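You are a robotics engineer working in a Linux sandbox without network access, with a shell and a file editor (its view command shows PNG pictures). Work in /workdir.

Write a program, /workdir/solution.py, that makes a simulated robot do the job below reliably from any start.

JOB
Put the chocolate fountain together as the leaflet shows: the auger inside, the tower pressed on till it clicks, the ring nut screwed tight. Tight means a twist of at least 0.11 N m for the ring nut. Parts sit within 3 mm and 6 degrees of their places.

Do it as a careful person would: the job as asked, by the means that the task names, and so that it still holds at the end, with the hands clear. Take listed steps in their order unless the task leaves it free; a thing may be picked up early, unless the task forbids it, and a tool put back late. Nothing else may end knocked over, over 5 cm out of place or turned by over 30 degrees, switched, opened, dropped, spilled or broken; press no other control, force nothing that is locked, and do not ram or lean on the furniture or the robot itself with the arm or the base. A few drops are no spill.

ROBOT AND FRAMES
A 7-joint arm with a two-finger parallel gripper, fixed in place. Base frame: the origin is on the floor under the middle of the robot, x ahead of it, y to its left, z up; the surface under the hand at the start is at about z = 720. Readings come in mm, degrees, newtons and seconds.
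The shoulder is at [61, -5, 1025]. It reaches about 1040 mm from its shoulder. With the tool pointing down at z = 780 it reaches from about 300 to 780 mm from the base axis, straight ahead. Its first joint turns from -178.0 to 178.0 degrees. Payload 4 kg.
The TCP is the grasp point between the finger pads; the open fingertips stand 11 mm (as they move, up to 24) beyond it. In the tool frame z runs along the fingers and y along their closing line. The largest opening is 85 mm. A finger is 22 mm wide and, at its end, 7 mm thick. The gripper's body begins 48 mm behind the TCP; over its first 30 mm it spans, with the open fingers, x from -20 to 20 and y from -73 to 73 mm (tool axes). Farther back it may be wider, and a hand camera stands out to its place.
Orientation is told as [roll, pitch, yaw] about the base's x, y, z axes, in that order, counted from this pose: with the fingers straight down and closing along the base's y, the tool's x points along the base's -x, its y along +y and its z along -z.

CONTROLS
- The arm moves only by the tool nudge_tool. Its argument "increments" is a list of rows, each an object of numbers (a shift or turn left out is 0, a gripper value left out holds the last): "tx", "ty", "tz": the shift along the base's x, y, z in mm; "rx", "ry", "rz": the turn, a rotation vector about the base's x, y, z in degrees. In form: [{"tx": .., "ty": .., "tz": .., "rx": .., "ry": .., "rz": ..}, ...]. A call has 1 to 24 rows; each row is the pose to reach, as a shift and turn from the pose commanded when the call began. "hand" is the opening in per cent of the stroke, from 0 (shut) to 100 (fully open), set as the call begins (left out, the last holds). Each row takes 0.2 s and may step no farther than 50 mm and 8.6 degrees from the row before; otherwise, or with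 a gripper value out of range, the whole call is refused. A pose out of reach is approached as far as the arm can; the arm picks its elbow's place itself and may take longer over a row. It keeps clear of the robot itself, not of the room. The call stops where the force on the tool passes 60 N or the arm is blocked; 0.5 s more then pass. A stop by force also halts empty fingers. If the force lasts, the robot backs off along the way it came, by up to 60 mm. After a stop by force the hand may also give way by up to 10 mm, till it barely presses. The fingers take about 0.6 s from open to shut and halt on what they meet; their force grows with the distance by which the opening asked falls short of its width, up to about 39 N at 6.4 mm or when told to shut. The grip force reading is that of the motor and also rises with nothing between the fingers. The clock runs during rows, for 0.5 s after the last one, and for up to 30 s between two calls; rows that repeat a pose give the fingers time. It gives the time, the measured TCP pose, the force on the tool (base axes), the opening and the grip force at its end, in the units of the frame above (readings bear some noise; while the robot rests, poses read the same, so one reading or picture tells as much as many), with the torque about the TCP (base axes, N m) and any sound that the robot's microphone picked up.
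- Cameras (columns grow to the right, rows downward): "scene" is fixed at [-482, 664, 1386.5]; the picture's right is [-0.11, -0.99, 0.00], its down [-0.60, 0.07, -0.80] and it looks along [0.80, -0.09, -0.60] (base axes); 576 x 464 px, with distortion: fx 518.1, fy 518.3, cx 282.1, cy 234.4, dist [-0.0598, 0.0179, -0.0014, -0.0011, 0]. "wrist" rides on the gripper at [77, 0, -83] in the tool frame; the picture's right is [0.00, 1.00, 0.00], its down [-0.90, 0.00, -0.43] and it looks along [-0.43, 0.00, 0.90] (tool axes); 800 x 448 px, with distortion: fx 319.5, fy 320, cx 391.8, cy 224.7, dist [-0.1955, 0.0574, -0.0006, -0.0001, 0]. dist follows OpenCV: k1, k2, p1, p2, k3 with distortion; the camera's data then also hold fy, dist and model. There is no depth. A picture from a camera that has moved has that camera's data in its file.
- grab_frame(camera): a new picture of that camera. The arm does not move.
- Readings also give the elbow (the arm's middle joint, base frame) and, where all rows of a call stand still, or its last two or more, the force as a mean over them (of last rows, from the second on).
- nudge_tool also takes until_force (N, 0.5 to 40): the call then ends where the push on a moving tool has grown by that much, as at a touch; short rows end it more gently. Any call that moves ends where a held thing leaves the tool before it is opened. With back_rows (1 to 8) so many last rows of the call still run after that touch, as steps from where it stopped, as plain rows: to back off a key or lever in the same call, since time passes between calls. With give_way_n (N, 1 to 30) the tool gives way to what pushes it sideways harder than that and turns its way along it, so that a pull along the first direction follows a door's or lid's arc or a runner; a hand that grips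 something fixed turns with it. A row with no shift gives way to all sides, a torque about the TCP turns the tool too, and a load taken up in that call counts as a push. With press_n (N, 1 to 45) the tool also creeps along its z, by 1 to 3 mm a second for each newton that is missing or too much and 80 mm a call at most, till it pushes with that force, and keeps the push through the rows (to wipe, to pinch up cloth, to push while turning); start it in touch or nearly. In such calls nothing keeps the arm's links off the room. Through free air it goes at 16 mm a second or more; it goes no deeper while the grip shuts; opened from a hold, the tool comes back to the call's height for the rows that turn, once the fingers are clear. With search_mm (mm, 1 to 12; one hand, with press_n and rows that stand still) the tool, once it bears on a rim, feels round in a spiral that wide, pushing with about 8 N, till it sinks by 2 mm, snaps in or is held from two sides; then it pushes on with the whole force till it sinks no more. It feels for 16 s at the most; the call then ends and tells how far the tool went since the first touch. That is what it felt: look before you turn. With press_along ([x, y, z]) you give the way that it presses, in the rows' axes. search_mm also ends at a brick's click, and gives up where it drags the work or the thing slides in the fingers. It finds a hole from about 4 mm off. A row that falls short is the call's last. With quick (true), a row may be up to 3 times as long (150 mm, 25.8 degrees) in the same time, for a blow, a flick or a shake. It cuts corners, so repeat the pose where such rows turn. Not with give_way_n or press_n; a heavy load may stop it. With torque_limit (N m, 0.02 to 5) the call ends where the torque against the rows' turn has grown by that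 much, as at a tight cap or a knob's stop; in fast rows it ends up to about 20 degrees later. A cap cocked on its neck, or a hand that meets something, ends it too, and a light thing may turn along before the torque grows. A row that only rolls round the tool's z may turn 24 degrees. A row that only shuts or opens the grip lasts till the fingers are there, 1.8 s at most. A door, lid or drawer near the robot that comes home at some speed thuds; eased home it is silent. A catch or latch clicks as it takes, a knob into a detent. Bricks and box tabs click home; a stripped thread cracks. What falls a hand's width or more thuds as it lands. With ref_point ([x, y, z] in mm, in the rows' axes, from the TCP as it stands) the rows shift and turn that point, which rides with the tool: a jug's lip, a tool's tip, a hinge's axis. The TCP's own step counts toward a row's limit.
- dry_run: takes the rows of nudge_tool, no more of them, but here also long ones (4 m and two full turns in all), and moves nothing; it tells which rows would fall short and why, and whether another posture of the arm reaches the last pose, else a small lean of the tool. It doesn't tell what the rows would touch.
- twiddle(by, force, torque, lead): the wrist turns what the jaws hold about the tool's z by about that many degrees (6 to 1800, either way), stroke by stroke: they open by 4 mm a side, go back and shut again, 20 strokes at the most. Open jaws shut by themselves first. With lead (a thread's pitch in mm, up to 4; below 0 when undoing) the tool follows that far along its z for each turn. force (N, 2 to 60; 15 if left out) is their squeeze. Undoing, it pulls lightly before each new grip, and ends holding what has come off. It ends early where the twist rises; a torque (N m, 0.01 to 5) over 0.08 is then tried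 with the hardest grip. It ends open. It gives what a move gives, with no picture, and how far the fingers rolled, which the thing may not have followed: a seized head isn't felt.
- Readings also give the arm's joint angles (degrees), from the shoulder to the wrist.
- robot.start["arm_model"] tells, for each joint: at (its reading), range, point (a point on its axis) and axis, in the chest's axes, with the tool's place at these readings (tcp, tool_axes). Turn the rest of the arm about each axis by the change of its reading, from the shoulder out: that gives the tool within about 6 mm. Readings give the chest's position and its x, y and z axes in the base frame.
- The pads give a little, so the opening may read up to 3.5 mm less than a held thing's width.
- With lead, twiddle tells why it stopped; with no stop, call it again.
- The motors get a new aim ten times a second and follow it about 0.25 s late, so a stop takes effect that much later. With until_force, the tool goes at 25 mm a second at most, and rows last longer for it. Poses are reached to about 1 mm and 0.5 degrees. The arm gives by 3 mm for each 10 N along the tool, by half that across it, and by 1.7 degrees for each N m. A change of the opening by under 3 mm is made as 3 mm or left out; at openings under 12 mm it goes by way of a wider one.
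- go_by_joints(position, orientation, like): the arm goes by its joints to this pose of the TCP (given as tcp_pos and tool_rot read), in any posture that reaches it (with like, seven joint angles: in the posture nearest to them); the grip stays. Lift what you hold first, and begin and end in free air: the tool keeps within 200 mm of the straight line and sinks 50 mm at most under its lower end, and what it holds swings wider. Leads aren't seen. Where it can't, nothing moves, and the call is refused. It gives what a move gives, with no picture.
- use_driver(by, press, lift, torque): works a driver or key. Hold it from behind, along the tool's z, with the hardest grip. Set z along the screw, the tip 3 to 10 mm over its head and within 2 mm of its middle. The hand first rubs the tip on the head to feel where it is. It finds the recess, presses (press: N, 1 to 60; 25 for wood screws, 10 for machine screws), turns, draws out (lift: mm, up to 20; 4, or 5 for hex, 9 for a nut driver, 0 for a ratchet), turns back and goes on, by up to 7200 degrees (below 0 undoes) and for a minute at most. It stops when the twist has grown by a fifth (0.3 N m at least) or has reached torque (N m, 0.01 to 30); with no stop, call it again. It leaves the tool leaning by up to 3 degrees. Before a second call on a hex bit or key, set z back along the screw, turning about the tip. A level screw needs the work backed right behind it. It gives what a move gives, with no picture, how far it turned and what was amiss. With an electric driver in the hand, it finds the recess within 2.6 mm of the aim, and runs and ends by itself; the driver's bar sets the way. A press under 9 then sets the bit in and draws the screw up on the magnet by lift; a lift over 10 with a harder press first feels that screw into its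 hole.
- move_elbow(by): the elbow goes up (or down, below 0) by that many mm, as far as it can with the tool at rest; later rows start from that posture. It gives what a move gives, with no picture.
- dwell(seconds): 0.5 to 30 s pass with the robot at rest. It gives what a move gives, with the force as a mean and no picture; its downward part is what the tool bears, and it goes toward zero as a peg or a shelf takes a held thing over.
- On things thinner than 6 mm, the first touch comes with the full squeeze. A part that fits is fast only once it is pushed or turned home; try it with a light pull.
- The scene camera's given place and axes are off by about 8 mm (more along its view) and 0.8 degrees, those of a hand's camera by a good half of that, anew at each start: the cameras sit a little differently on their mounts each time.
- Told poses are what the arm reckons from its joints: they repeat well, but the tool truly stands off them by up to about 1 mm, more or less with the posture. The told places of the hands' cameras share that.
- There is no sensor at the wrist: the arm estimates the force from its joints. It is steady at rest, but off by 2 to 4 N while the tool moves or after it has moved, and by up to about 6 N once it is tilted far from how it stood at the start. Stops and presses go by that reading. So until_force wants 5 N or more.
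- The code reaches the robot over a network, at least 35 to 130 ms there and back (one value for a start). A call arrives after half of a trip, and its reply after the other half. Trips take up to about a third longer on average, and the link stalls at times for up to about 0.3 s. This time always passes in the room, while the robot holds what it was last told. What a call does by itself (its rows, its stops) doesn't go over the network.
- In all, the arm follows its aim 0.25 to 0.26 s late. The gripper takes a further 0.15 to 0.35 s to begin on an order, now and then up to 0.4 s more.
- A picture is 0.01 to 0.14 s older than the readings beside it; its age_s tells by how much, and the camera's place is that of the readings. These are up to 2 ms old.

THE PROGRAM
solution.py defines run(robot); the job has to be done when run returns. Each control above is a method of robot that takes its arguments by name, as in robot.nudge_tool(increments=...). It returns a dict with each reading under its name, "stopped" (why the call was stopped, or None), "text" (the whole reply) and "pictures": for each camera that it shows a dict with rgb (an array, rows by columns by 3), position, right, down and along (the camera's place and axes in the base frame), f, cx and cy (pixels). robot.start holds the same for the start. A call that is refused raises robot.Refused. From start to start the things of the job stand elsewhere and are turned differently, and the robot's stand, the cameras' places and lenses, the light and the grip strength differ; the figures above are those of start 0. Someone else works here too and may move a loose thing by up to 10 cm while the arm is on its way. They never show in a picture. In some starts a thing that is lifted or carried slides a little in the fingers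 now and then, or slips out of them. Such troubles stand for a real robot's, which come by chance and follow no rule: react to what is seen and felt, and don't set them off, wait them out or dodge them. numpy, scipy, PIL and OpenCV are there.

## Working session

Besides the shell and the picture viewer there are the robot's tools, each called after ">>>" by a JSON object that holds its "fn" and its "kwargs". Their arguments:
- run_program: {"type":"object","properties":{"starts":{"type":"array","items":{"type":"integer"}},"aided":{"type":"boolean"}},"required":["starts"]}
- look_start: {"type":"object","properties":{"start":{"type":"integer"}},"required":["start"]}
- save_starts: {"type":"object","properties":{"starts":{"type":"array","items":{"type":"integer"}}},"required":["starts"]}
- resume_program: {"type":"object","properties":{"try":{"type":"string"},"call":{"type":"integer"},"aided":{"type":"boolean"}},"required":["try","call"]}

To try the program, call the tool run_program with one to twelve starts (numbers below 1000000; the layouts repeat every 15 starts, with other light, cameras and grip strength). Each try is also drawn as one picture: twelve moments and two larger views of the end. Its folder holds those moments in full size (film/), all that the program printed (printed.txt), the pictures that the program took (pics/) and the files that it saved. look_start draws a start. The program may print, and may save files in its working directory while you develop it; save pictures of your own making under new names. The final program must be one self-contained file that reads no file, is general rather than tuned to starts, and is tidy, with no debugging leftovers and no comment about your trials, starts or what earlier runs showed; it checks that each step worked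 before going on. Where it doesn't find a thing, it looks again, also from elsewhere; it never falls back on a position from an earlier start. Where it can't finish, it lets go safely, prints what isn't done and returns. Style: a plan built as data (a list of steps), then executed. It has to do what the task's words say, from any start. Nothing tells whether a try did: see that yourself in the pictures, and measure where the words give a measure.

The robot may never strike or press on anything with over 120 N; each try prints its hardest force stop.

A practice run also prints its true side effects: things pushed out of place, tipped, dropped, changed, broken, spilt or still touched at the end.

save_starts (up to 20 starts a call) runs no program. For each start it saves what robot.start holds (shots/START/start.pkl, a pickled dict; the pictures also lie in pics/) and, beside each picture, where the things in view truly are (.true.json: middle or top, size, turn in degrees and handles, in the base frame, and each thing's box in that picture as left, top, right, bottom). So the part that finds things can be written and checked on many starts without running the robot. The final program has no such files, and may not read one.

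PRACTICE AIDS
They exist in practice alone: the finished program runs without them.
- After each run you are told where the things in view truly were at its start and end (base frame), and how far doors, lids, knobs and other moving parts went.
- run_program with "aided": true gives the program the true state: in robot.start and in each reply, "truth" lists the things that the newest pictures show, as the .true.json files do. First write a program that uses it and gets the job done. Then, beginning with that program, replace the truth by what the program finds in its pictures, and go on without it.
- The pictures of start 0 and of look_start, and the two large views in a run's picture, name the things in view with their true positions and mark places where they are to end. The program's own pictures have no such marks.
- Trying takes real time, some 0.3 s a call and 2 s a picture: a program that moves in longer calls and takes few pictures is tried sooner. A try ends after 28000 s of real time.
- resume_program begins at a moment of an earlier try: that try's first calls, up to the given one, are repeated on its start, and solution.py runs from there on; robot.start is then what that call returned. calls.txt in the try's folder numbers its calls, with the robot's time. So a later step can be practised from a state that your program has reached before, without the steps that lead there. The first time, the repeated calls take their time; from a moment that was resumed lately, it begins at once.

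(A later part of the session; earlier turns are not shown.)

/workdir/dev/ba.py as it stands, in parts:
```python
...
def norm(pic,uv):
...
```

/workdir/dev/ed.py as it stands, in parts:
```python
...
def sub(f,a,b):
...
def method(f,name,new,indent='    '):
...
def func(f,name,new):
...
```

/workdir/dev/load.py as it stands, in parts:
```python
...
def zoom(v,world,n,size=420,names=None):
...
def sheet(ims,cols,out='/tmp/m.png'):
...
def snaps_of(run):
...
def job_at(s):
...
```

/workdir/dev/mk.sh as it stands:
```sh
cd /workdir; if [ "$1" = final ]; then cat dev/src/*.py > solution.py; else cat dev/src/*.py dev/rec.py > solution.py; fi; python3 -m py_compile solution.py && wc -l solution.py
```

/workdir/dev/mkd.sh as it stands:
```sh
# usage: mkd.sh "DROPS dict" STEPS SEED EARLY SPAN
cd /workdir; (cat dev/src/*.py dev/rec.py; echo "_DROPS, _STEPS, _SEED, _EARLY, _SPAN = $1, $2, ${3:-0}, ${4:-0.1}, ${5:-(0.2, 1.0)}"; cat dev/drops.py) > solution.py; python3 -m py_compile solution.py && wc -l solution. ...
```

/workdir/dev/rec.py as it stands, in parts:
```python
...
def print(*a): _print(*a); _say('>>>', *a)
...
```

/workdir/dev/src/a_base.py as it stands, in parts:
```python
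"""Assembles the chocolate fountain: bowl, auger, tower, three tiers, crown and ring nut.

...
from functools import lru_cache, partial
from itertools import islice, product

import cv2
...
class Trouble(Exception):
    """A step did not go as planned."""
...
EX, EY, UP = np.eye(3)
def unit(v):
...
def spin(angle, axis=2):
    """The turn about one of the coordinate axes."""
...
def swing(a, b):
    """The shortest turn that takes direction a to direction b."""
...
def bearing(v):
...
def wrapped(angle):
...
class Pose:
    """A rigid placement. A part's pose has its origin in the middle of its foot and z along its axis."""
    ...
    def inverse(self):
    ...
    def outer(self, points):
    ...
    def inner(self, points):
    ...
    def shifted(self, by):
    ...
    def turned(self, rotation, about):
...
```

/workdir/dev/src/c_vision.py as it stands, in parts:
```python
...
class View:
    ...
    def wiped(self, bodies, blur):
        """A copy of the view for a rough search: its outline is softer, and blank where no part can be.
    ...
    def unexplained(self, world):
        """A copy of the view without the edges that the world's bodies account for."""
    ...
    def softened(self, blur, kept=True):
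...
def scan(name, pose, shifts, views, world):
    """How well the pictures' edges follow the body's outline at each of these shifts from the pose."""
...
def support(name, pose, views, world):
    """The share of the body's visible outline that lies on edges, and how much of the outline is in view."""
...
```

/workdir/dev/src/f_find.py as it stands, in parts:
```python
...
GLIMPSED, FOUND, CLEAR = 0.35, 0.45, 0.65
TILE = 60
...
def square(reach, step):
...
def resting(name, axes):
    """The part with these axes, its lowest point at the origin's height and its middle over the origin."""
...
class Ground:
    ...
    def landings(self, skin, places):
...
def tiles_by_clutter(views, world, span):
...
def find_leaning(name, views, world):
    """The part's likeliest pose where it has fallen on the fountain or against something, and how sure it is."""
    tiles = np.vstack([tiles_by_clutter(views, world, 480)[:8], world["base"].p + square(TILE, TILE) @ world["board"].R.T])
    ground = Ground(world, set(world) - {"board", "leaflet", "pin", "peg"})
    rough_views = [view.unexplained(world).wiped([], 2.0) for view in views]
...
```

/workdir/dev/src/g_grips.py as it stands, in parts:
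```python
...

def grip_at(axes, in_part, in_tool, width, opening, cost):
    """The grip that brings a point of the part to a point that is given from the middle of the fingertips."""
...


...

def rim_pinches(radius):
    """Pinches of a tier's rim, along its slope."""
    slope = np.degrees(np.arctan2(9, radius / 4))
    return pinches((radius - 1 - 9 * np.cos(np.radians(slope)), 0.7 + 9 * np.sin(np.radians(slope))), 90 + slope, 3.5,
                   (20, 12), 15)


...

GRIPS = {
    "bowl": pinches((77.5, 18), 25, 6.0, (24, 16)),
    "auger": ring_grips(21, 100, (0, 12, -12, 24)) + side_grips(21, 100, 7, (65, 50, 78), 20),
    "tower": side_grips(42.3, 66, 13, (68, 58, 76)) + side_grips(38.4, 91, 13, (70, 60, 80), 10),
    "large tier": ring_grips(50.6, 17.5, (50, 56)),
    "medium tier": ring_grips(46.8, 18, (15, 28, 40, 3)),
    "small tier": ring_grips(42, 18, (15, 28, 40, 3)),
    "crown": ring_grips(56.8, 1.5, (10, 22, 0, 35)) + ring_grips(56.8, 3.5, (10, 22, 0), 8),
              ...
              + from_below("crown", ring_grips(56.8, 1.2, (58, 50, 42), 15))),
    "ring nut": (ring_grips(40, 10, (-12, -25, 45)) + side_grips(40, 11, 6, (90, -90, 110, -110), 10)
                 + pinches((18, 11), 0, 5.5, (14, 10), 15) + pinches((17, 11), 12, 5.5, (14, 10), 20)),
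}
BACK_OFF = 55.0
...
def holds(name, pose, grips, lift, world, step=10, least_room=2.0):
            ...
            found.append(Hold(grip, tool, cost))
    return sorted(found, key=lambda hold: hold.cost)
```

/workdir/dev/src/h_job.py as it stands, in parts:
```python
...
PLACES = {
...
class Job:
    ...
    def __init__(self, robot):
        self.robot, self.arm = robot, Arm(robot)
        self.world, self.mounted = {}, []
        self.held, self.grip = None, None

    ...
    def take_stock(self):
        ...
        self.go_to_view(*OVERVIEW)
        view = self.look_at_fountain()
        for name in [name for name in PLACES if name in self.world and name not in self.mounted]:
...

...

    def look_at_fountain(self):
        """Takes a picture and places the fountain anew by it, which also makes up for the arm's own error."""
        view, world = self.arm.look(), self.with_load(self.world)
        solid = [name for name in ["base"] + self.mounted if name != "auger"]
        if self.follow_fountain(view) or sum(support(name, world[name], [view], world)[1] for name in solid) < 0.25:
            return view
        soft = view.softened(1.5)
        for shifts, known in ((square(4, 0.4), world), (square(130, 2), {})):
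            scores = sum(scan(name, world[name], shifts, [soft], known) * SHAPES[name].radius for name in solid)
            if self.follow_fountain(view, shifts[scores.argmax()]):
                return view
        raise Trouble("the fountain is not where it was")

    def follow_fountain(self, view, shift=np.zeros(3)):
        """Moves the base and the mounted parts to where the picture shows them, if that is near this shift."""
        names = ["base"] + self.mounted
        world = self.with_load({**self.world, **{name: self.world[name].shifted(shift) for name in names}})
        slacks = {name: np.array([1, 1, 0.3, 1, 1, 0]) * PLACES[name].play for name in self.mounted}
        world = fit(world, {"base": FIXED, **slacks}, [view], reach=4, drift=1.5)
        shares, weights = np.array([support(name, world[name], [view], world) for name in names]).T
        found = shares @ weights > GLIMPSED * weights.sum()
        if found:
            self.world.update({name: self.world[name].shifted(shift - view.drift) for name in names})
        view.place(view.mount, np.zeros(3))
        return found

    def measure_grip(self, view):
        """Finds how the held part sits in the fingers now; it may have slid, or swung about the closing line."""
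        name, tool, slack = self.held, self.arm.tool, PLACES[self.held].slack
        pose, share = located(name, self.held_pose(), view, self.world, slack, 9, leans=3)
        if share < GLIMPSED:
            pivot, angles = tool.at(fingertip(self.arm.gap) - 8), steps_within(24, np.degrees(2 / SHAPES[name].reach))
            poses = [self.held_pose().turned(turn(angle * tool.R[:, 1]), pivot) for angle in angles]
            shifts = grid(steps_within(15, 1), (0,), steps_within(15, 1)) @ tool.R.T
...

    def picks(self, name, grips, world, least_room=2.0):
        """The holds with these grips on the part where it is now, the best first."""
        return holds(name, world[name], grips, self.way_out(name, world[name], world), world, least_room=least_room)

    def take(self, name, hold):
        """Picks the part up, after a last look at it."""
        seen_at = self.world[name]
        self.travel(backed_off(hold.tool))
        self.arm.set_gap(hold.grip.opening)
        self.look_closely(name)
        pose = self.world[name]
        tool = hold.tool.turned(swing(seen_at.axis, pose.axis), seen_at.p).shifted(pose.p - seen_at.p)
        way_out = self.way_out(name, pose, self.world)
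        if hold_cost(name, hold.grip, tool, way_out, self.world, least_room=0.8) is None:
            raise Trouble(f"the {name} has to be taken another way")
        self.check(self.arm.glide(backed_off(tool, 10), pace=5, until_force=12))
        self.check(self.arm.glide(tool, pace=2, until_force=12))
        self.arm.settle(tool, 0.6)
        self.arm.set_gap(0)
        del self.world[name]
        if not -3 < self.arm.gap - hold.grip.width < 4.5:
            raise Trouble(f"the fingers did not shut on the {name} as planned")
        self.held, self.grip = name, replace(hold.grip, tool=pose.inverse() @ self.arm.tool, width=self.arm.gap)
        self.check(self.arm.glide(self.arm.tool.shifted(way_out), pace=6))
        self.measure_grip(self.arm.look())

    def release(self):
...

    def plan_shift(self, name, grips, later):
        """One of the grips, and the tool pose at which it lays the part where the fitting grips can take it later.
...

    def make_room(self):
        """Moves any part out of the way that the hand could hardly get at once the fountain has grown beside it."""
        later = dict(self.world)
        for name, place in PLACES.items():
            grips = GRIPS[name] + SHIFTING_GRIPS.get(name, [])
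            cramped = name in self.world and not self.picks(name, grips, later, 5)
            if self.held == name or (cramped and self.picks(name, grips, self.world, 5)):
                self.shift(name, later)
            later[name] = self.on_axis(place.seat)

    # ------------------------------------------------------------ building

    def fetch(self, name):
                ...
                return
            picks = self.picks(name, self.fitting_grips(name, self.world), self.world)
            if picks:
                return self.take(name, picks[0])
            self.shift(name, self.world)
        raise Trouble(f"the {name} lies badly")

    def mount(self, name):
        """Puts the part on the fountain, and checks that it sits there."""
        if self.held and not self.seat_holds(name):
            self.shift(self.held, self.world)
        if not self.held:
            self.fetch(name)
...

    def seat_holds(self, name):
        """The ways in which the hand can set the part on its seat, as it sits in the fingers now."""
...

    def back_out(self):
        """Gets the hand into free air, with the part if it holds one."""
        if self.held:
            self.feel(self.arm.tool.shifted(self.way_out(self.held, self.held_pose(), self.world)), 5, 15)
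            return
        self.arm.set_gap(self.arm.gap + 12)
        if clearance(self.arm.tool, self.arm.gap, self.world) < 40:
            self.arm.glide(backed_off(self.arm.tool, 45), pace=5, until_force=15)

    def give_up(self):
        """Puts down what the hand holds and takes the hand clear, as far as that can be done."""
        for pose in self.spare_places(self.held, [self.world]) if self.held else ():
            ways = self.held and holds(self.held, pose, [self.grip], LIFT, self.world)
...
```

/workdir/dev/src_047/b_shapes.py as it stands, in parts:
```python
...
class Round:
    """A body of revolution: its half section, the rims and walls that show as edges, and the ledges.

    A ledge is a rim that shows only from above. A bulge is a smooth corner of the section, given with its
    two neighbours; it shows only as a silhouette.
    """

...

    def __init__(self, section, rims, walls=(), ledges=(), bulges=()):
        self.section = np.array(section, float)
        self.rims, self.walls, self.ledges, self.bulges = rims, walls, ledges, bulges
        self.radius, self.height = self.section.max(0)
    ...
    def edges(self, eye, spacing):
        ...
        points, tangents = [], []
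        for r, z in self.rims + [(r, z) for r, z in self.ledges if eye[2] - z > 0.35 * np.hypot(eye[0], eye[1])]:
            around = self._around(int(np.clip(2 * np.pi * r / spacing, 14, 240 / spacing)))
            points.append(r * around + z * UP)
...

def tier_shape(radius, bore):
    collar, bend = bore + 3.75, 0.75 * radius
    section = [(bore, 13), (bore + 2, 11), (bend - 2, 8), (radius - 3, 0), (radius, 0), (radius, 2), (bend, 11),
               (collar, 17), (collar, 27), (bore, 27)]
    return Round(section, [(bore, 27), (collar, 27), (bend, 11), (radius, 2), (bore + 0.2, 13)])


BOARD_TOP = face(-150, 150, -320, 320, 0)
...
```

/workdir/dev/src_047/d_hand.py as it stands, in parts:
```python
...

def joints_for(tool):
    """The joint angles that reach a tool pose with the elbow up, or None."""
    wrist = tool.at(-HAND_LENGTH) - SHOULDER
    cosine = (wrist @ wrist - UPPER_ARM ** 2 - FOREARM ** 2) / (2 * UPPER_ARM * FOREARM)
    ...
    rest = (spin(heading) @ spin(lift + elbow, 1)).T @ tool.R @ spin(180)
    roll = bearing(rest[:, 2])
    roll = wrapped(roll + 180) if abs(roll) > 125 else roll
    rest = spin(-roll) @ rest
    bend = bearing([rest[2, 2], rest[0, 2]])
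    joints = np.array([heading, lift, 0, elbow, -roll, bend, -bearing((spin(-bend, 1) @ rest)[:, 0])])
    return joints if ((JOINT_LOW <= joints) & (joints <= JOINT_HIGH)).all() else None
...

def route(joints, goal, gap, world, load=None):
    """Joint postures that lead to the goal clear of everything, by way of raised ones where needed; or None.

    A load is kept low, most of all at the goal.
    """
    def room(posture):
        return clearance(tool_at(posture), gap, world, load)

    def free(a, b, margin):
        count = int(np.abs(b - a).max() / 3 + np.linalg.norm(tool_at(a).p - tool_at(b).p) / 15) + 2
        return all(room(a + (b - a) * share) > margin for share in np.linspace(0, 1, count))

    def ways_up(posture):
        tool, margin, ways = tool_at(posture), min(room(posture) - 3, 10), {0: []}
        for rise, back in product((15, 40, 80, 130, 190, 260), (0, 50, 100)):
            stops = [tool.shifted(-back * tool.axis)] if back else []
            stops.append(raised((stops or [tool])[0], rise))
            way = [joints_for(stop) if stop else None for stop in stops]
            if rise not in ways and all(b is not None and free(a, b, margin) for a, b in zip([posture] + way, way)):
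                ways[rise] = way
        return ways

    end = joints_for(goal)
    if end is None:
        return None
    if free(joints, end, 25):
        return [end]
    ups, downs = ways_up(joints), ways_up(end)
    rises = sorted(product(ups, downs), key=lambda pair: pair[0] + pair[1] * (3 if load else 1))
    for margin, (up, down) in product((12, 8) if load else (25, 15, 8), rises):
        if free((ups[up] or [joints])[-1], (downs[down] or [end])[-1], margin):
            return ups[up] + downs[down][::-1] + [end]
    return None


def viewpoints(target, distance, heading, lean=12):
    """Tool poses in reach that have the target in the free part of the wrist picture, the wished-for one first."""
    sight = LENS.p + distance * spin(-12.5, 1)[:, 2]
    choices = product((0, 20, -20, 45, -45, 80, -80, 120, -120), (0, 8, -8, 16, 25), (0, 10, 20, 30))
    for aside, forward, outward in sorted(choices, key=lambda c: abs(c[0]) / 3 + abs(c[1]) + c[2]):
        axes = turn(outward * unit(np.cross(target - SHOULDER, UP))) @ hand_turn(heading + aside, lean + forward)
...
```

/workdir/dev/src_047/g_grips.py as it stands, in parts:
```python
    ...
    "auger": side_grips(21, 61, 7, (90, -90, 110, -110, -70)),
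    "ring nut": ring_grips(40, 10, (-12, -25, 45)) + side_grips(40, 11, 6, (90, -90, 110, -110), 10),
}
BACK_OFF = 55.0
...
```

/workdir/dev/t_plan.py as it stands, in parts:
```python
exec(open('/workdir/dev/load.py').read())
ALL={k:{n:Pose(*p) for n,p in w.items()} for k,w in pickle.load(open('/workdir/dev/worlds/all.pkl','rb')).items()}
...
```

View /tmp/m.png

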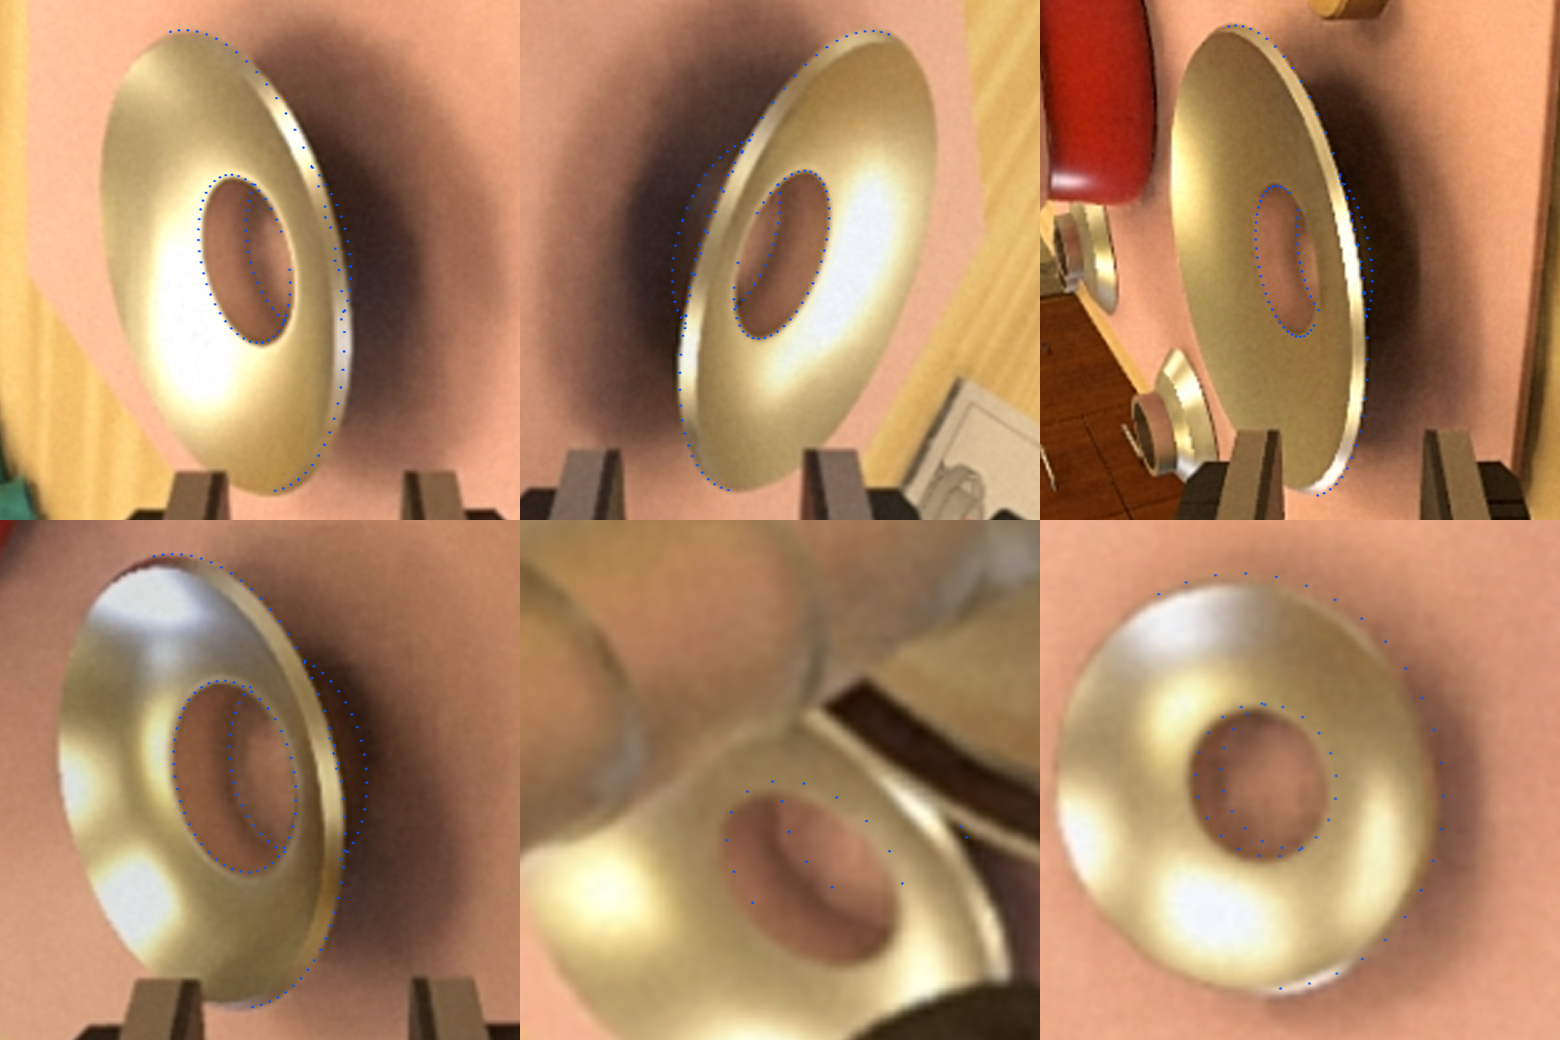

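```bash
cd /workdir; export OMP_NUM_THREADS=1 OPENBLAS_NUM_THREADS=1; cat > /tmp/e2.py <<'E'
exec(open('/workdir/dev/ed.py').read())
sub(B,'''    A ledge is a rim that shows only from above. A bulge is a smooth corner of the section, given with its
    two neighbours; it shows only as a silhouette.
''','''    A ledge is a rim that shows only from above, a sole one that shows only from below. A bulge is a smooth corner
    of the section, given with its two neighbours; it shows only as a silhouette.
''')
sub(B,'''"""A body of revolution: its half section, the rims and walls that show as edges, and the ledges.''','''"""A body of revolution: its half section, and the rims and walls that show as edges.''')
sub(B,'''walls=(), ledges=(), bulges=()):''','''walls=(), ledges=(), soles=(), bulges=()):''')
sub(B,'''self.rims, self.walls, self.ledges, self.bulges = rims, walls, ledges, bulges''','''self.rims, self.walls, self.ledges, self.soles, self.bulges = rims, walls, ledges, soles, bulges''')
sub(B,'''        for r, z in self.rims + [(r, z) for r, z in self.ledges if eye[2] - z > 0.35 * np.hypot(eye[0], eye[1])]:
''','''        ledges = [(r, z) for r, z in self.ledges if eye[2] - z > 0.35 * np.hypot(eye[0], eye[1])]
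        for r, z in self.rims + ledges + [(r, z) for r, z in self.soles if eye[2] < z]:
''')
func(B,'tier_shape','''
def tier_shape(radius, bore):
    collar, bend = bore + 3.75, 0.75 * radius
    section = [(bore, 13), (bend - 1, 8), (radius - 1, 0), (radius, 0), (radius, 2), (bend, 11), (collar, 17),
               (collar, 27), (bore, 27)]
    return Round(section, [(bore, 27), (collar, 27), (bend, 11), (radius, 2), (bore + 0.2, 13)], soles=[(radius, 0)])
''')
sub(D,'''            if rise not in ways and all(b is not None and free(a, b, margin) for a, b in zip([posture] + way, way)):
                ways[rise] = way
        return ways
''','''            if rise not in ways and all(b is not None and free(a, b, margin) for a, b in zip([posture] + way, way)):
                ways[rise] = way
        way = ways.get(40, [])
        for by in (15, 30, 45):
            reared = (way or [posture])[-1] - by * np.eye(7)[1]
            if free((way or [posture])[-1], reared, margin):
                ways[260 + 5 * by] = way + [reared]
        return ways
''')
sub(D,'''    A load is kept low, most of all at the goal.
''','''    A load is kept low, most of all at the goal. As a last resort the whole arm rears up from the shoulder.
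''')
sub(F,'''    tiles = np.vstack([tiles_by_clutter(views, world, 480)[:8], world["base"].p + square(TILE, TILE) @ world["board"].R.T])
''','''    board, tiles = world["board"], tiles_by_clutter(views, world, 480)
    tiles = np.vstack([tiles[board.inner(tiles)[:, 0] > -150][:8], world["base"].p + square(TILE, TILE) @ board.R.T])
''')
func(G,'rim_pinches','''
def rim_pinches(radius):
    """Pinches of a tier's rim, along its slope."""
    inward = unit(np.array([-radius / 4, 9]))
    return pinches(np.array([radius - 0.5, 1]) + 12 * inward, 270 - bearing(inward), 3.5, (20, 12), 15)
''')
sub(G,'''    "ring nut": (ring_grips(40, 10, (-12, -25, 45)) + side_grips(40, 11, 6, (90, -90, 110, -110), 10)
                 + pinches((18, 11), 0, 5.5, (14, 10), 15) + pinches((17, 11), 12, 5.5, (14, 10), 20)),
''','''    "ring nut": ring_grips(40, 10, (-12, -25, 45)) + side_grips(40, 11, 6, (90, -90, 110, -110), 10),
''')
sub(G,'''GRIPS = {
    "bowl"''','''def hooks(name):
    """The shut fingertips in the part's hollow, from either end and leaning every way."""
    depth = max(SHAPES[name].height - 5, 10)
    grips = [grip_at(spin(aside, 0) @ hand_turn(0, lean), depth * UP, -3 * UP, 0, 0, 0.3 * np.hypot(aside, lean))
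             for aside, lean in square(30, 15)[:, :2] if np.hypot(aside, lean) < 35]
    return grips + from_below(name, grips)


GRIPS = {
    "bowl"''')
method(H,'look_at_fountain','''
    def look_at_fountain(self):
        """Takes a picture and places the fountain anew by it, which also makes up for the arm's own error."""
        view = self.arm.look()
        if self.follow_fountain(view, np.zeros(3), GLIMPSED) or self.fountain_in_view(view, self.world) < 0.25:
            return view
        if self.follow_fountain(view, self.likely_shift(view, square(4, 0.4), self.with_load(self.world)), GLIMPSED):
            return view
        self.fountain_lost = True
        raise Trouble("the fountain is not where it was")

    def find_fountain(self):
        """Seeks the fountain round its last place, first from where the hand is."""
        for viewpoint in (None, OVERVIEW) + SIDE_VIEWS:
            view = self.look_from(viewpoint) if viewpoint else self.arm.look()
            shift = self.likely_shift(view, square(130, 2), {})
            there = {name: pose.shifted(shift) for name, pose in self.world.items()}
            if self.fountain_in_view(view, there) > 0.4 and self.follow_fountain(view, shift, FOUND):
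                break
        self.fountain_lost = False

    def fountain_in_view(self, view, world):
        return sum(support(name, world[name], [view], self.with_load(world))[1] for name in self.clear_parts())

    def clear_parts(self):
        """The fountain's parts without the pale auger."""
        return [name for name in ["base"] + self.mounted if name != "auger"]

    def likely_shift(self, view, shifts, world):
        soft = view.softened(1.5)
        scores = sum(scan(name, self.world[name], shifts, [soft], world) * SHAPES[name].radius for name in self.clear_parts())
        return shifts[scores.argmax()]
''')
sub(H,"def follow_fountain(self, view, shift=np.zeros(3)):","def follow_fountain(self, view, shift, least_share):")
sub(H,"found = shares @ weights > GLIMPSED * weights.sum()","found = shares @ weights > least_share * weights.sum()")
sub(H,"        self.world, self.mounted = {}, []\n","        self.world, self.mounted, self.fountain_lost = {}, [], False\n")
method(H,'back_out','''
    def back_out(self):
        """Gets the hand into free air, with the part if it holds one, and finds the fountain if that has been moved."""
        if self.held:
            self.feel(self.arm.tool.shifted(self.way_out(self.held, self.held_pose(), self.world)), 5, 15)
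        else:
            self.arm.set_gap(self.arm.gap + 12)
            if clearance(self.arm.tool, self.arm.gap, self.world) < 40:
                self.arm.glide(backed_off(self.arm.tool, 45), pace=5, until_force=15)
        if self.fountain_lost:
            self.find_fountain()
''')
# taking
method(H,'picks','''
    def picks(self, name, grips, world, least_room=2.0):
        """The holds with these grips on the part where it is now, the best first."""
        return holds(name, world[name], grips, self.way_out(name, world[name], world), world, least_room=least_room)

    def first_in_reach(self, holds, approach):
        """The first of the holds to which there is a clear way; approach gives the pose from which one is entered."""
        for hold in holds[:10]:
            if self.route_to(approach(hold.tool)):
                return hold
        raise Trouble("there is no clear way for the hand")

    def close_in(self, name, hold):
        """Brings the fingers to the part, after a last look at it."""
        seen_at = self.world[name]
        self.travel(backed_off(hold.tool))
        self.arm.set_gap(hold.grip.opening)
        self.look_closely(name)
        pose = self.world[name]
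        tool = hold.tool.turned(swing(seen_at.axis, pose.axis), seen_at.p).shifted(pose.p - seen_at.p)
        if hold_cost(name, hold.grip, tool, np.zeros(3), self.world, least_room=0.8) is None:
            raise Trouble(f"the {name} has to be taken another way")
        self.check(self.arm.glide(backed_off(tool, 10), pace=5, until_force=12))
        self.check(self.arm.glide(tool, pace=2, until_force=12))
        self.arm.settle(tool, 0.6)
''')
method(H,'take','''
    def take(self, name, hold):
        self.close_in(name, hold)
        self.arm.set_gap(0)
        pose = self.world.pop(name)
        if not max(hold.grip.width - 3, 1) < self.arm.gap < hold.grip.width + 4.5:
            raise Trouble(f"the fingers did not shut on the {name} as planned")
        self.held, self.grip = name, replace(hold.grip, tool=pose.inverse() @ self.arm.tool, width=self.arm.gap)
        self.check(self.arm.glide(self.arm.tool.shifted(self.way_out(name, pose, self.world)), pace=6))
        self.measure_grip(self.arm.look())
''')
method(H,'plan_shift','''
    def world_before(self, name):
        """The world as it will be when the part's turn has come."""
        earlier = takewhile(lambda other: other != name, PLACES)
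        return {**self.world, **{other: self.on_axis(PLACES[other].seat) for other in earlier}}

    def layings(self, name, grips):
        """The holds with these grips that lay the part where it can be taken for the fountain, the best first.

        A part that can't be laid level is let go on its edge, so that it falls the right way up.
        """
        later = self.world_before(name)
        fitting, places, plans = self.fitting_grips(name, later), self.spare_places(name, (self.world, later)), []
        for tilt in (0, 25, 40, 50, 60):
            for pose in places[:30] if tilt else places:
                spot = np.r_[pose.outer(SHAPES[name].middle)[:2], BOARD_Z]
                tilted = [resting(name, spin(toward) @ spin(tilt, 1) @ pose.R).shifted(spot) for toward in range(0, 360, 30)]
                ways = [way for rest in (tilted if tilt else [pose]) for way in holds(name, rest, grips, LIFT, self.world)]
                again = ways and holds(name, pose, fitting, LIFT, later)
                if again:
                    plans.append(min((replace(way, cost=way.cost + again[0].cost) for way in ways), key=cost_of))
                if len(plans) > 5:
                    break
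            if plans:
                return sorted(plans, key=cost_of)
        raise Trouble(f"there is no room for the {name}")
''')
method(H,'shift','''
    def shift(self, name):
        """Moves the part to somewhere from where it can be put on the fountain when its turn has come."""
        if not self.held:
            picks = {id(grip.tool): ways for grip in GRIPS[name] + SHIFTING_GRIPS.get(name, [])
                     if (ways := self.picks(name, [grip], self.world))}
            if not picks:
                return self.drag(name)
            chosen = self.layings(name, [replace(ways[0].grip, cost=ways[0].cost) for ways in picks.values()])[0].grip
            self.take(name, self.first_in_reach(picks[id(chosen.tool)], backed_off))
        self.put_down(self.first_in_reach(self.layings(name, [self.grip]), lambda tool: tool.shifted(LIFT)).tool)

    def drag(self, name):
        """Draws a part that the fingers can't get round into the open, with their shut tips in its hollow."""
        pose, plans = self.world[name], []
        skin = pose.outer(SHAPES[name].skin)
        least = min(distance_of(skin, self.world, [name]), 0) - 1
        for length, toward in product((50, 90, 130), range(0, 360, 20)):
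            way = length * spin(toward)[:, 0]
            free = all(distance_of(skin + share * way, self.world, [name]) > least for share in np.linspace(0, 1, 14))
            if free and self.world["board"].inner(pose.p + way)[0] > -130:
                again = holds(name, pose.shifted(way), GRIPS[name] + SHIFTING_GRIPS.get(name, []), LIFT, self.world, 20, 8)
                ways = again and holds(name, pose, hooks(name), way, self.world, 20)
                plans += [(ways[0].cost + again[0].cost + length / 10, way, ways)] if ways else []
        if not plans or 30 < pose.tilt < 150:
            raise Trouble(f"the hand can't get at the {name}")
        _, way, ways = min(plans, key=lambda plan: plan[0])
        self.close_in(name, self.first_in_reach(ways, backed_off))
        del self.world[name]
        self.check(self.arm.glide(self.arm.tool.shifted(way), pace=5, until_force=10))
        self.arm.draw_back(backed_off(self.arm.tool.shifted(-4 * unit(way))), pace=8)
''')
method(H,'make_room','''
    def make_room(self):
        """Moves any part out of the way that the hand could hardly get at once the fountain has grown beside it."""
        for name in PLACES:
            grips = GRIPS[name] + SHIFTING_GRIPS.get(name, [])
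            if name in self.world and name not in self.mounted and self.held is None:
                if not self.picks(name, grips, self.world_before(name), 5) and self.picks(name, grips, self.world, 5):
                    self.shift(name)
            elif name == self.held:
                self.shift(name)
''')
sub(H,'''            picks = self.picks(name, self.fitting_grips(name, self.world), self.world)
            if picks:
                return self.take(name, picks[0])
            self.shift(name, self.world)
''','''            if not self.seat_is_free(name):
                self.make_room()
            picks = self.picks(name, self.fitting_grips(name, self.world), self.world)
            if picks:
                return self.take(name, self.first_in_reach(picks, backed_off))
            self.shift(name)
''')
sub(H,'''        if self.held and not self.seat_holds(name):
            self.shift(self.held, self.world)
''','''        if self.held and not (self.held == name and self.seat_is_free(name) and self.seat_holds(name)):
            self.shift(self.held)
''')
sub(H,'''    def seat_holds(self, name):''','''    def seat_is_free(self, name):
        skin = self.on_axis(PLACES[name].seat).outer(SHAPES[name].skin)
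        return distance_of(skin, self.world, [name, "base"] + self.mounted) > 3

    def seat_holds(self, name):''')
sub(G,'''def grip_at(axes''','''cost_of = attrgetter("cost")


def grip_at(axes''')
sub(G,"return sorted(found, key=lambda hold: hold.cost)","return sorted(found, key=cost_of)")
sub(A,"from itertools import islice, product\n","from itertools import islice, product, takewhile\nfrom operator import attrgetter\n")
E
python3 /tmp/e2.py && sh dev/mk.sh && sed -i 's/j.grip=s\[.grip.\] and Grip(Pose(\*s\[.grip.\]\[0\]),\*s\[.grip.\]\[1:\])$/&; j.fountain_lost=False/' dev/load.py && cat > /tmp/t7.py <<'E'
exec(open('/workdir/dev/load.py').read())
for run,k,n in (('048_start56',54,'medium tier'),('048_start56',66,'medium tier'),('048_start61',35,'large tier'),('048_start60',65,'small tier')):
    log,S=snaps_of(run); t=S[k]['truth'][n]; jv=[job_at(S[i]) for i in ({54:(51,52,53),66:(62,63,64),35:(32,33,34),65:(62,63,64)}[k])]
    w=jv[0][0].world; p,sh=find_resting(n,[v for _,v in jv],w); print(n,p.outer(SHAPES[n].middle)-t['centre'],round(p.tilt),'%.2f'%sh)
    j,v=job_at(S[k]); p,sh=located(n,p,v,j.world,(3,3,0,2,2,3),9); print('   close',p.outer(SHAPES[n].middle)-t['centre'],round(p.tilt),'%.2f'%sh)
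for run,k in (('048_start56',67),('048_start61',61)):
    log,S=snaps_of(run); j,v=job_at(S[k]); j.measure_grip(v); n=j.held; t0=time.time()
    L=j.layings(n,[j.grip]); print([ (round(h.cost),(r:=j.route_to(h.tool.shifted(LIFT))) and [round(tool_at(q).p[2]) for q in r]) for h in L],time.time()-t0)
class Stop(Exception): pass
def ci(n,h): print('   hook',h.cost,h.tool.axis,joints_for(h.tool)); import inspect; print('   way',inspect.currentframe().f_back.f_locals['way']); raise Stop
for run,k,n in (('048_start60',86,'crown'),('044_start55',-1,'ring nut')):
    log,S=snaps_of(run); j,v=job_at(S[k]); j.close_in=ci; t0=time.time(); print(run,j.world['board'].inner(j.world[n].p),j.world[n].tilt)
    try: j.drag(n)
    except (Stop,Trouble) as e: print('  ',repr(e),time.time()-t0)
log,S=snaps_of('048_start62')
for k in (11,16,17,18):
    j,v=job_at(S[k]); sh=j.likely_shift(v,square(130,2),{}); there={n:p.shifted(sh) for n,p in j.world.items()}; print(k,j.world['base'].p+sh,j.fountain_in_view(v,there),j.follow_fountain(v,sh,FOUND),j.world['base'].p)
jv=[job_at(S[k]) for k in range(24,len(S))]; w=jv[-1][0].world; views=[v for _,v in jv]; print(len(views),S[-1]['truth']['auger'])
for f in (find_resting,find_leaning):
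    t0=time.time(); p,sh=f('auger',views[:9],w); print(p and (p.outer(SHAPES['auger'].middle),p.tilt),sh,time.time()-t0)
E
python3 /tmp/t7.py
```

```text
1862 solution.py
medium tier [-2.01 -0.15  1.41] 177 0.61
   close [-1.18 -2.69  1.41] 178 0.50
medium tier [-2.07  0.54  1.51] 175 0.60
   close [-0.18 -1.35  1.51] 178 0.53
large tier [0.18 1.14 0.08] 180 0.63
   close [-0.    1.65  0.08] 180 0.66
small tier [-0.82  0.04 -0.84] 180 0.67
   close [-1.8  -0.42 -0.84] 180 0.64
[(69, [837, 1285, 914, 834]), (69, [837, 1285, 1024, 834]), (69, [837, 1285, 1024, 834]), (69, [837, 1285, 1024, 834]), (69, [837, 1285, 1024, 834]), (69, [837, 1285, 1024, 834])] 10.119229316711426
[(68, [837, 1311, 1025, 835]), (68, [837, 1311, 1025, 835]), (69, [837, 1311, 1025, 835]), (69, [837, 1311, 1025, 835]), (69, [837, 1311, 1025, 835]), (69, [837, 1311, 1025, 835])] 11.685022354125977
048_start60 [70.62 98.41  1.24] 0.23415051702864675
   hook 18.95170490175725 [ 0.55  0.04 -0.83] [87.73 77.25  0.   32.22 35.55 70.25 55.91]
   way [-46.98 -17.1    0.  ]
   Stop() 9.490068912506104
044_start55 [161.78 -23.04  -1.91] 11.086093430550706
   hook 9.326135750616857 [-0.02  0.2  -0.98] [ 10.77  73.03   0.    32.3  -11.86  74.14 -48.67]
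   way [ -8.68 -49.24   0.  ]
   Stop() 6.346132755279541
11 [546.63  71.76 726.52] 0.2125 False [574.63 119.76 726.52]
16 [546.63  71.76 726.52] 0.2125 False [574.63 119.76 726.52]
17 [475.64  44.02 726.64] 0.0 False [547.64  70.02 726.64]
18 [497.64  50.02 726.64] 0.2236024844720497 False [547.64  70.02 726.64]
19 {'name': 'auger', 'centre': [630.0, -37.0, 790.0], 'size': [21.0, 21.0, 122.0], 'yaw': -80.0, 'tilt': 13, 'foot_top_z': [727.0, 852.0]}
(array([328.68,  97.85, 720.95]), 90.2495761965916) 0.32491274120195535 13.050031900405884
(array([723.9 , 574.72, 779.74]), 147.45524573074692) 0.38294271144035663 37.891733169555664
```

```bash
cd /workdir; export OMP_NUM_THREADS=1 OPENBLAS_NUM_THREADS=1; cat > /tmp/e3.py <<'E'
exec(open('/workdir/dev/ed.py').read())
sub(D,'''        way = ways.get(40, [])
        for by in (15, 30, 45):
            reared = (way or [posture])[-1] - by * np.eye(7)[1]
            if free((way or [posture])[-1], reared, margin):
                ways[260 + 5 * by] = way + [reared]
''','')
sub(D,'''            return ups[up] + downs[down][::-1] + [end]
    return None
''','''            return ups[up] + downs[down][::-1] + [end]
    for rear, (up, down) in product((10, 20, 30, 40), rises[:12]):
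        first, last = (ups[up] or [joints])[-1], (downs[down] or [end])[-1]
        halfway = (first + last) / 2 - rear * np.eye(7)[1]
        if free(first, halfway, 12) and free(halfway, last, 12):
            return ups[up] + [halfway] + downs[down][::-1] + [end]
    return None
''')
sub(D,"As a last resort the whole arm rears up from the shoulder.","As a last resort the arm rears up from the shoulder halfway.")
E
python3 /tmp/e3.py; cat > /tmp/t8.py <<'E'
exec(open('/workdir/dev/load.py').read())
for run,k in (('048_start56',67),('048_start61',61)):
    log,S=snaps_of(run); j,v=job_at(S[k]); j.measure_grip(v); n=j.held; t0=time.time()
    L=j.layings(n,[j.grip]); print([ (round(h.cost),(r:=j.route_to(h.tool.shifted(LIFT))) and [round(tool_at(q).p[2]) for q in r]) for h in L[:3]],time.time()-t0)
log,S=snaps_of('048_start62')
jv=[job_at(S[k]) for k in range(24,len(S))]; w=jv[-1][0].world; views=[v for _,v in jv]
ax=unit(np.array([10,-7,0])); g=Pose([620,-30,728],swing(UP,UP*np.cos(np.radians(12))+ax*np.sin(np.radians(12))))
p,sh=refined('auger',g,views[:9],w); print(p.outer(SHAPES['auger'].middle),p.tilt,sh,[round(support('auger',p,[v],w)[0],2) for v in views[:12]])
rough=[v.unexplained(w).wiped([],2.0) for v in views[:12]]; print([round(float(scan('auger',p,np.zeros((1,3)),[v],{})[0]),2) for v in rough])
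print(Ground(w,set(w)-{'board','leaflet','pin','peg'}).landings(p.shifted(-p.p).outer(SHAPES['auger'].skin),p.p[None]),p.p)
w['auger']=p; sheet([zoom(v,w,'auger',380) for v in views[:12]],4)
E
python3 /tmp/t8.py
```

```text
[(69, [877, 982, 834]), (69, None), (69, None)] 8.757264852523804
[(68, None), (68, None), (69, None)] 9.384264707565308
[629.3  -37.57 789.98] 12.483612056105086 0.6765042799973758 [np.float64(0.62), np.float64(0.15), np.float64(0.75), 0.0, np.float64(0.22), 0.0, np.float64(0.76), 0.0, 0.0, 0.0, np.float64(0.67), np.float64(0.19)]
[0.14, 0.03, 0.32, 0.0, 0.04, 0.06, 0.39, 0.0, 0.05, 0.0, 0.15, 0.08]
[[618.4  -30.14 816.07]] [618.4  -30.14 730.42]
```

View /tmp/m.png

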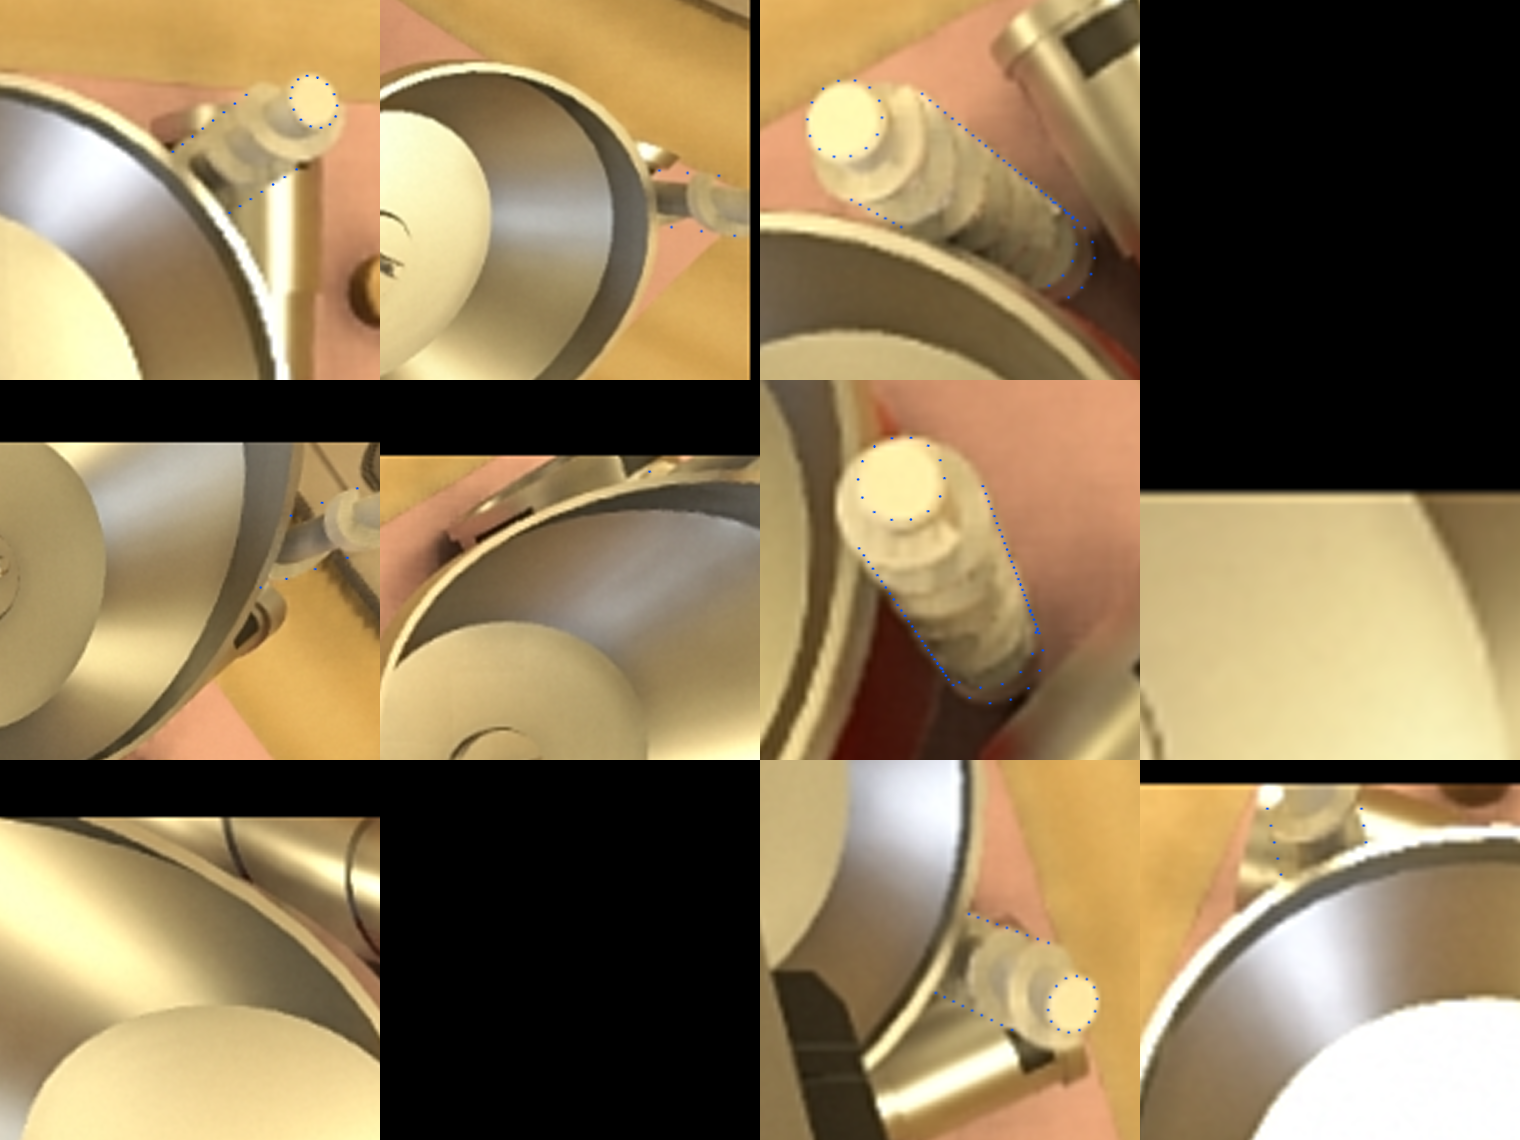

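```bash
cd /workdir; export OMP_NUM_THREADS=1 OPENBLAS_NUM_THREADS=1; cat > /tmp/e4.py <<'E'
exec(open('/workdir/dev/ed.py').read())
sub(D,'''def joints_for(tool):
    """The joint angles that reach a tool pose with the elbow up, or None."""
''','''def joints_for(tool, roll_near=None):
    """The joint angles that reach a tool pose with the elbow up, or None.

    The wrist can bend either way. Which it does follows from the forearm's roll, which may be wished near an angle.
    """
''')
sub(D,'''    roll = bearing(rest[:, 2])
    roll = wrapped(roll + 180) if abs(roll) > 125 else roll
    rest = spin(-roll) @ rest
''','''    roll = -bearing(rest[:, 2])
    if abs(roll) > 125 if roll_near is None else abs(wrapped(roll - roll_near)) > 90:
        roll = wrapped(roll + 180)
    rest = spin(roll) @ rest
''')
sub(D,"joints = np.array([heading, lift, 0, elbow, -roll, bend,","joints = np.array([heading, lift, 0, elbow, roll, bend,")
func(D,'route','''
def route(joints, goal, gap, world, load=None):
    """Joint postures that lead to the goal clear of everything, by way of raised ones where needed; or None.

    A load is kept low, most of all at the goal. As a last resort the arm rears up from the shoulder halfway.
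    """
    def room(posture):
        return clearance(tool_at(posture), gap, world, load)

    def free(postures, margin):
        for a, b in zip(postures, postures[1:]):
            count = int(np.abs(b - a).max() / 3 + np.linalg.norm(tool_at(a).p - tool_at(b).p) / 15) + 2
            if any(room(a + (b - a) * share) <= margin for share in np.linspace(0, 1, count)):
                return False
        return True

    def ways_up(posture):
        tool, margin, ways = tool_at(posture), min(room(posture) - 3, 10), {0: [posture]}
        for rise, back in product((15, 40, 80, 130, 190, 260), (0, 50, 100)):
            stops = [tool.shifted(-back * tool.axis)] if back else []
            stops.append(raised((stops or [tool])[0], rise))
            way = [posture] + [stop and joints_for(stop, posture[4]) for stop in stops]
            if rise not in ways and all(stop is not None for stop in way) and free(way, margin):
                ways[rise] = way
        return ways.items()

    ends = [joints_for(goal)]
    if ends[0] is None:
        return None
    if free([joints] + ends, 25):
        return ends
    other = joints_for(goal, ends[0][4] + 180)
    if other is not None and ends[0][5] * joints[5] < 0 and abs(other[4]) < 125 and abs(other[6]) < 155:
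        ends.append(other)
    pairs = product(ways_up(joints), [way for end in ends for way in ways_up(end)])
    pairs = sorted(pairs, key=lambda pair: pair[0][0] + pair[1][0] * (3 if load else 1))
    for margin, ((_, up), (_, down)) in product((12, 8) if load else (25, 15, 8), pairs):
        if free([up[-1], down[-1]], margin):
            return up[1:] + down[::-1]
    for rear, ((_, up), (_, down)) in product((15, 30), pairs):
        halfway = (up[-1] + down[-1]) / 2 - rear * np.eye(7)[1]
        if free([up[-1], halfway, down[-1]], 12):
            return up[1:] + [halfway] + down[::-1]
    return None
''')
E
python3 /tmp/e4.py; sed -i '/^log,S=snaps_of(.048_start62.)/,$d' /tmp/t8.py; python3 /tmp/t8.py; sh dev/mkd.sh "{'large tier':1,'medium tier':1,'small tier':1,'crown':1,'ring nut':1}" 12 1
```

```text
[(69, [927, 834]), (69, [987, 1024, 834]), (69, [987, 1024, 834])] 9.541419744491577
[(68, [987, 875, 835]), (68, [987, 915, 835]), (69, [927, 965, 835])] 9.777062892913818
1904 solution.py
```

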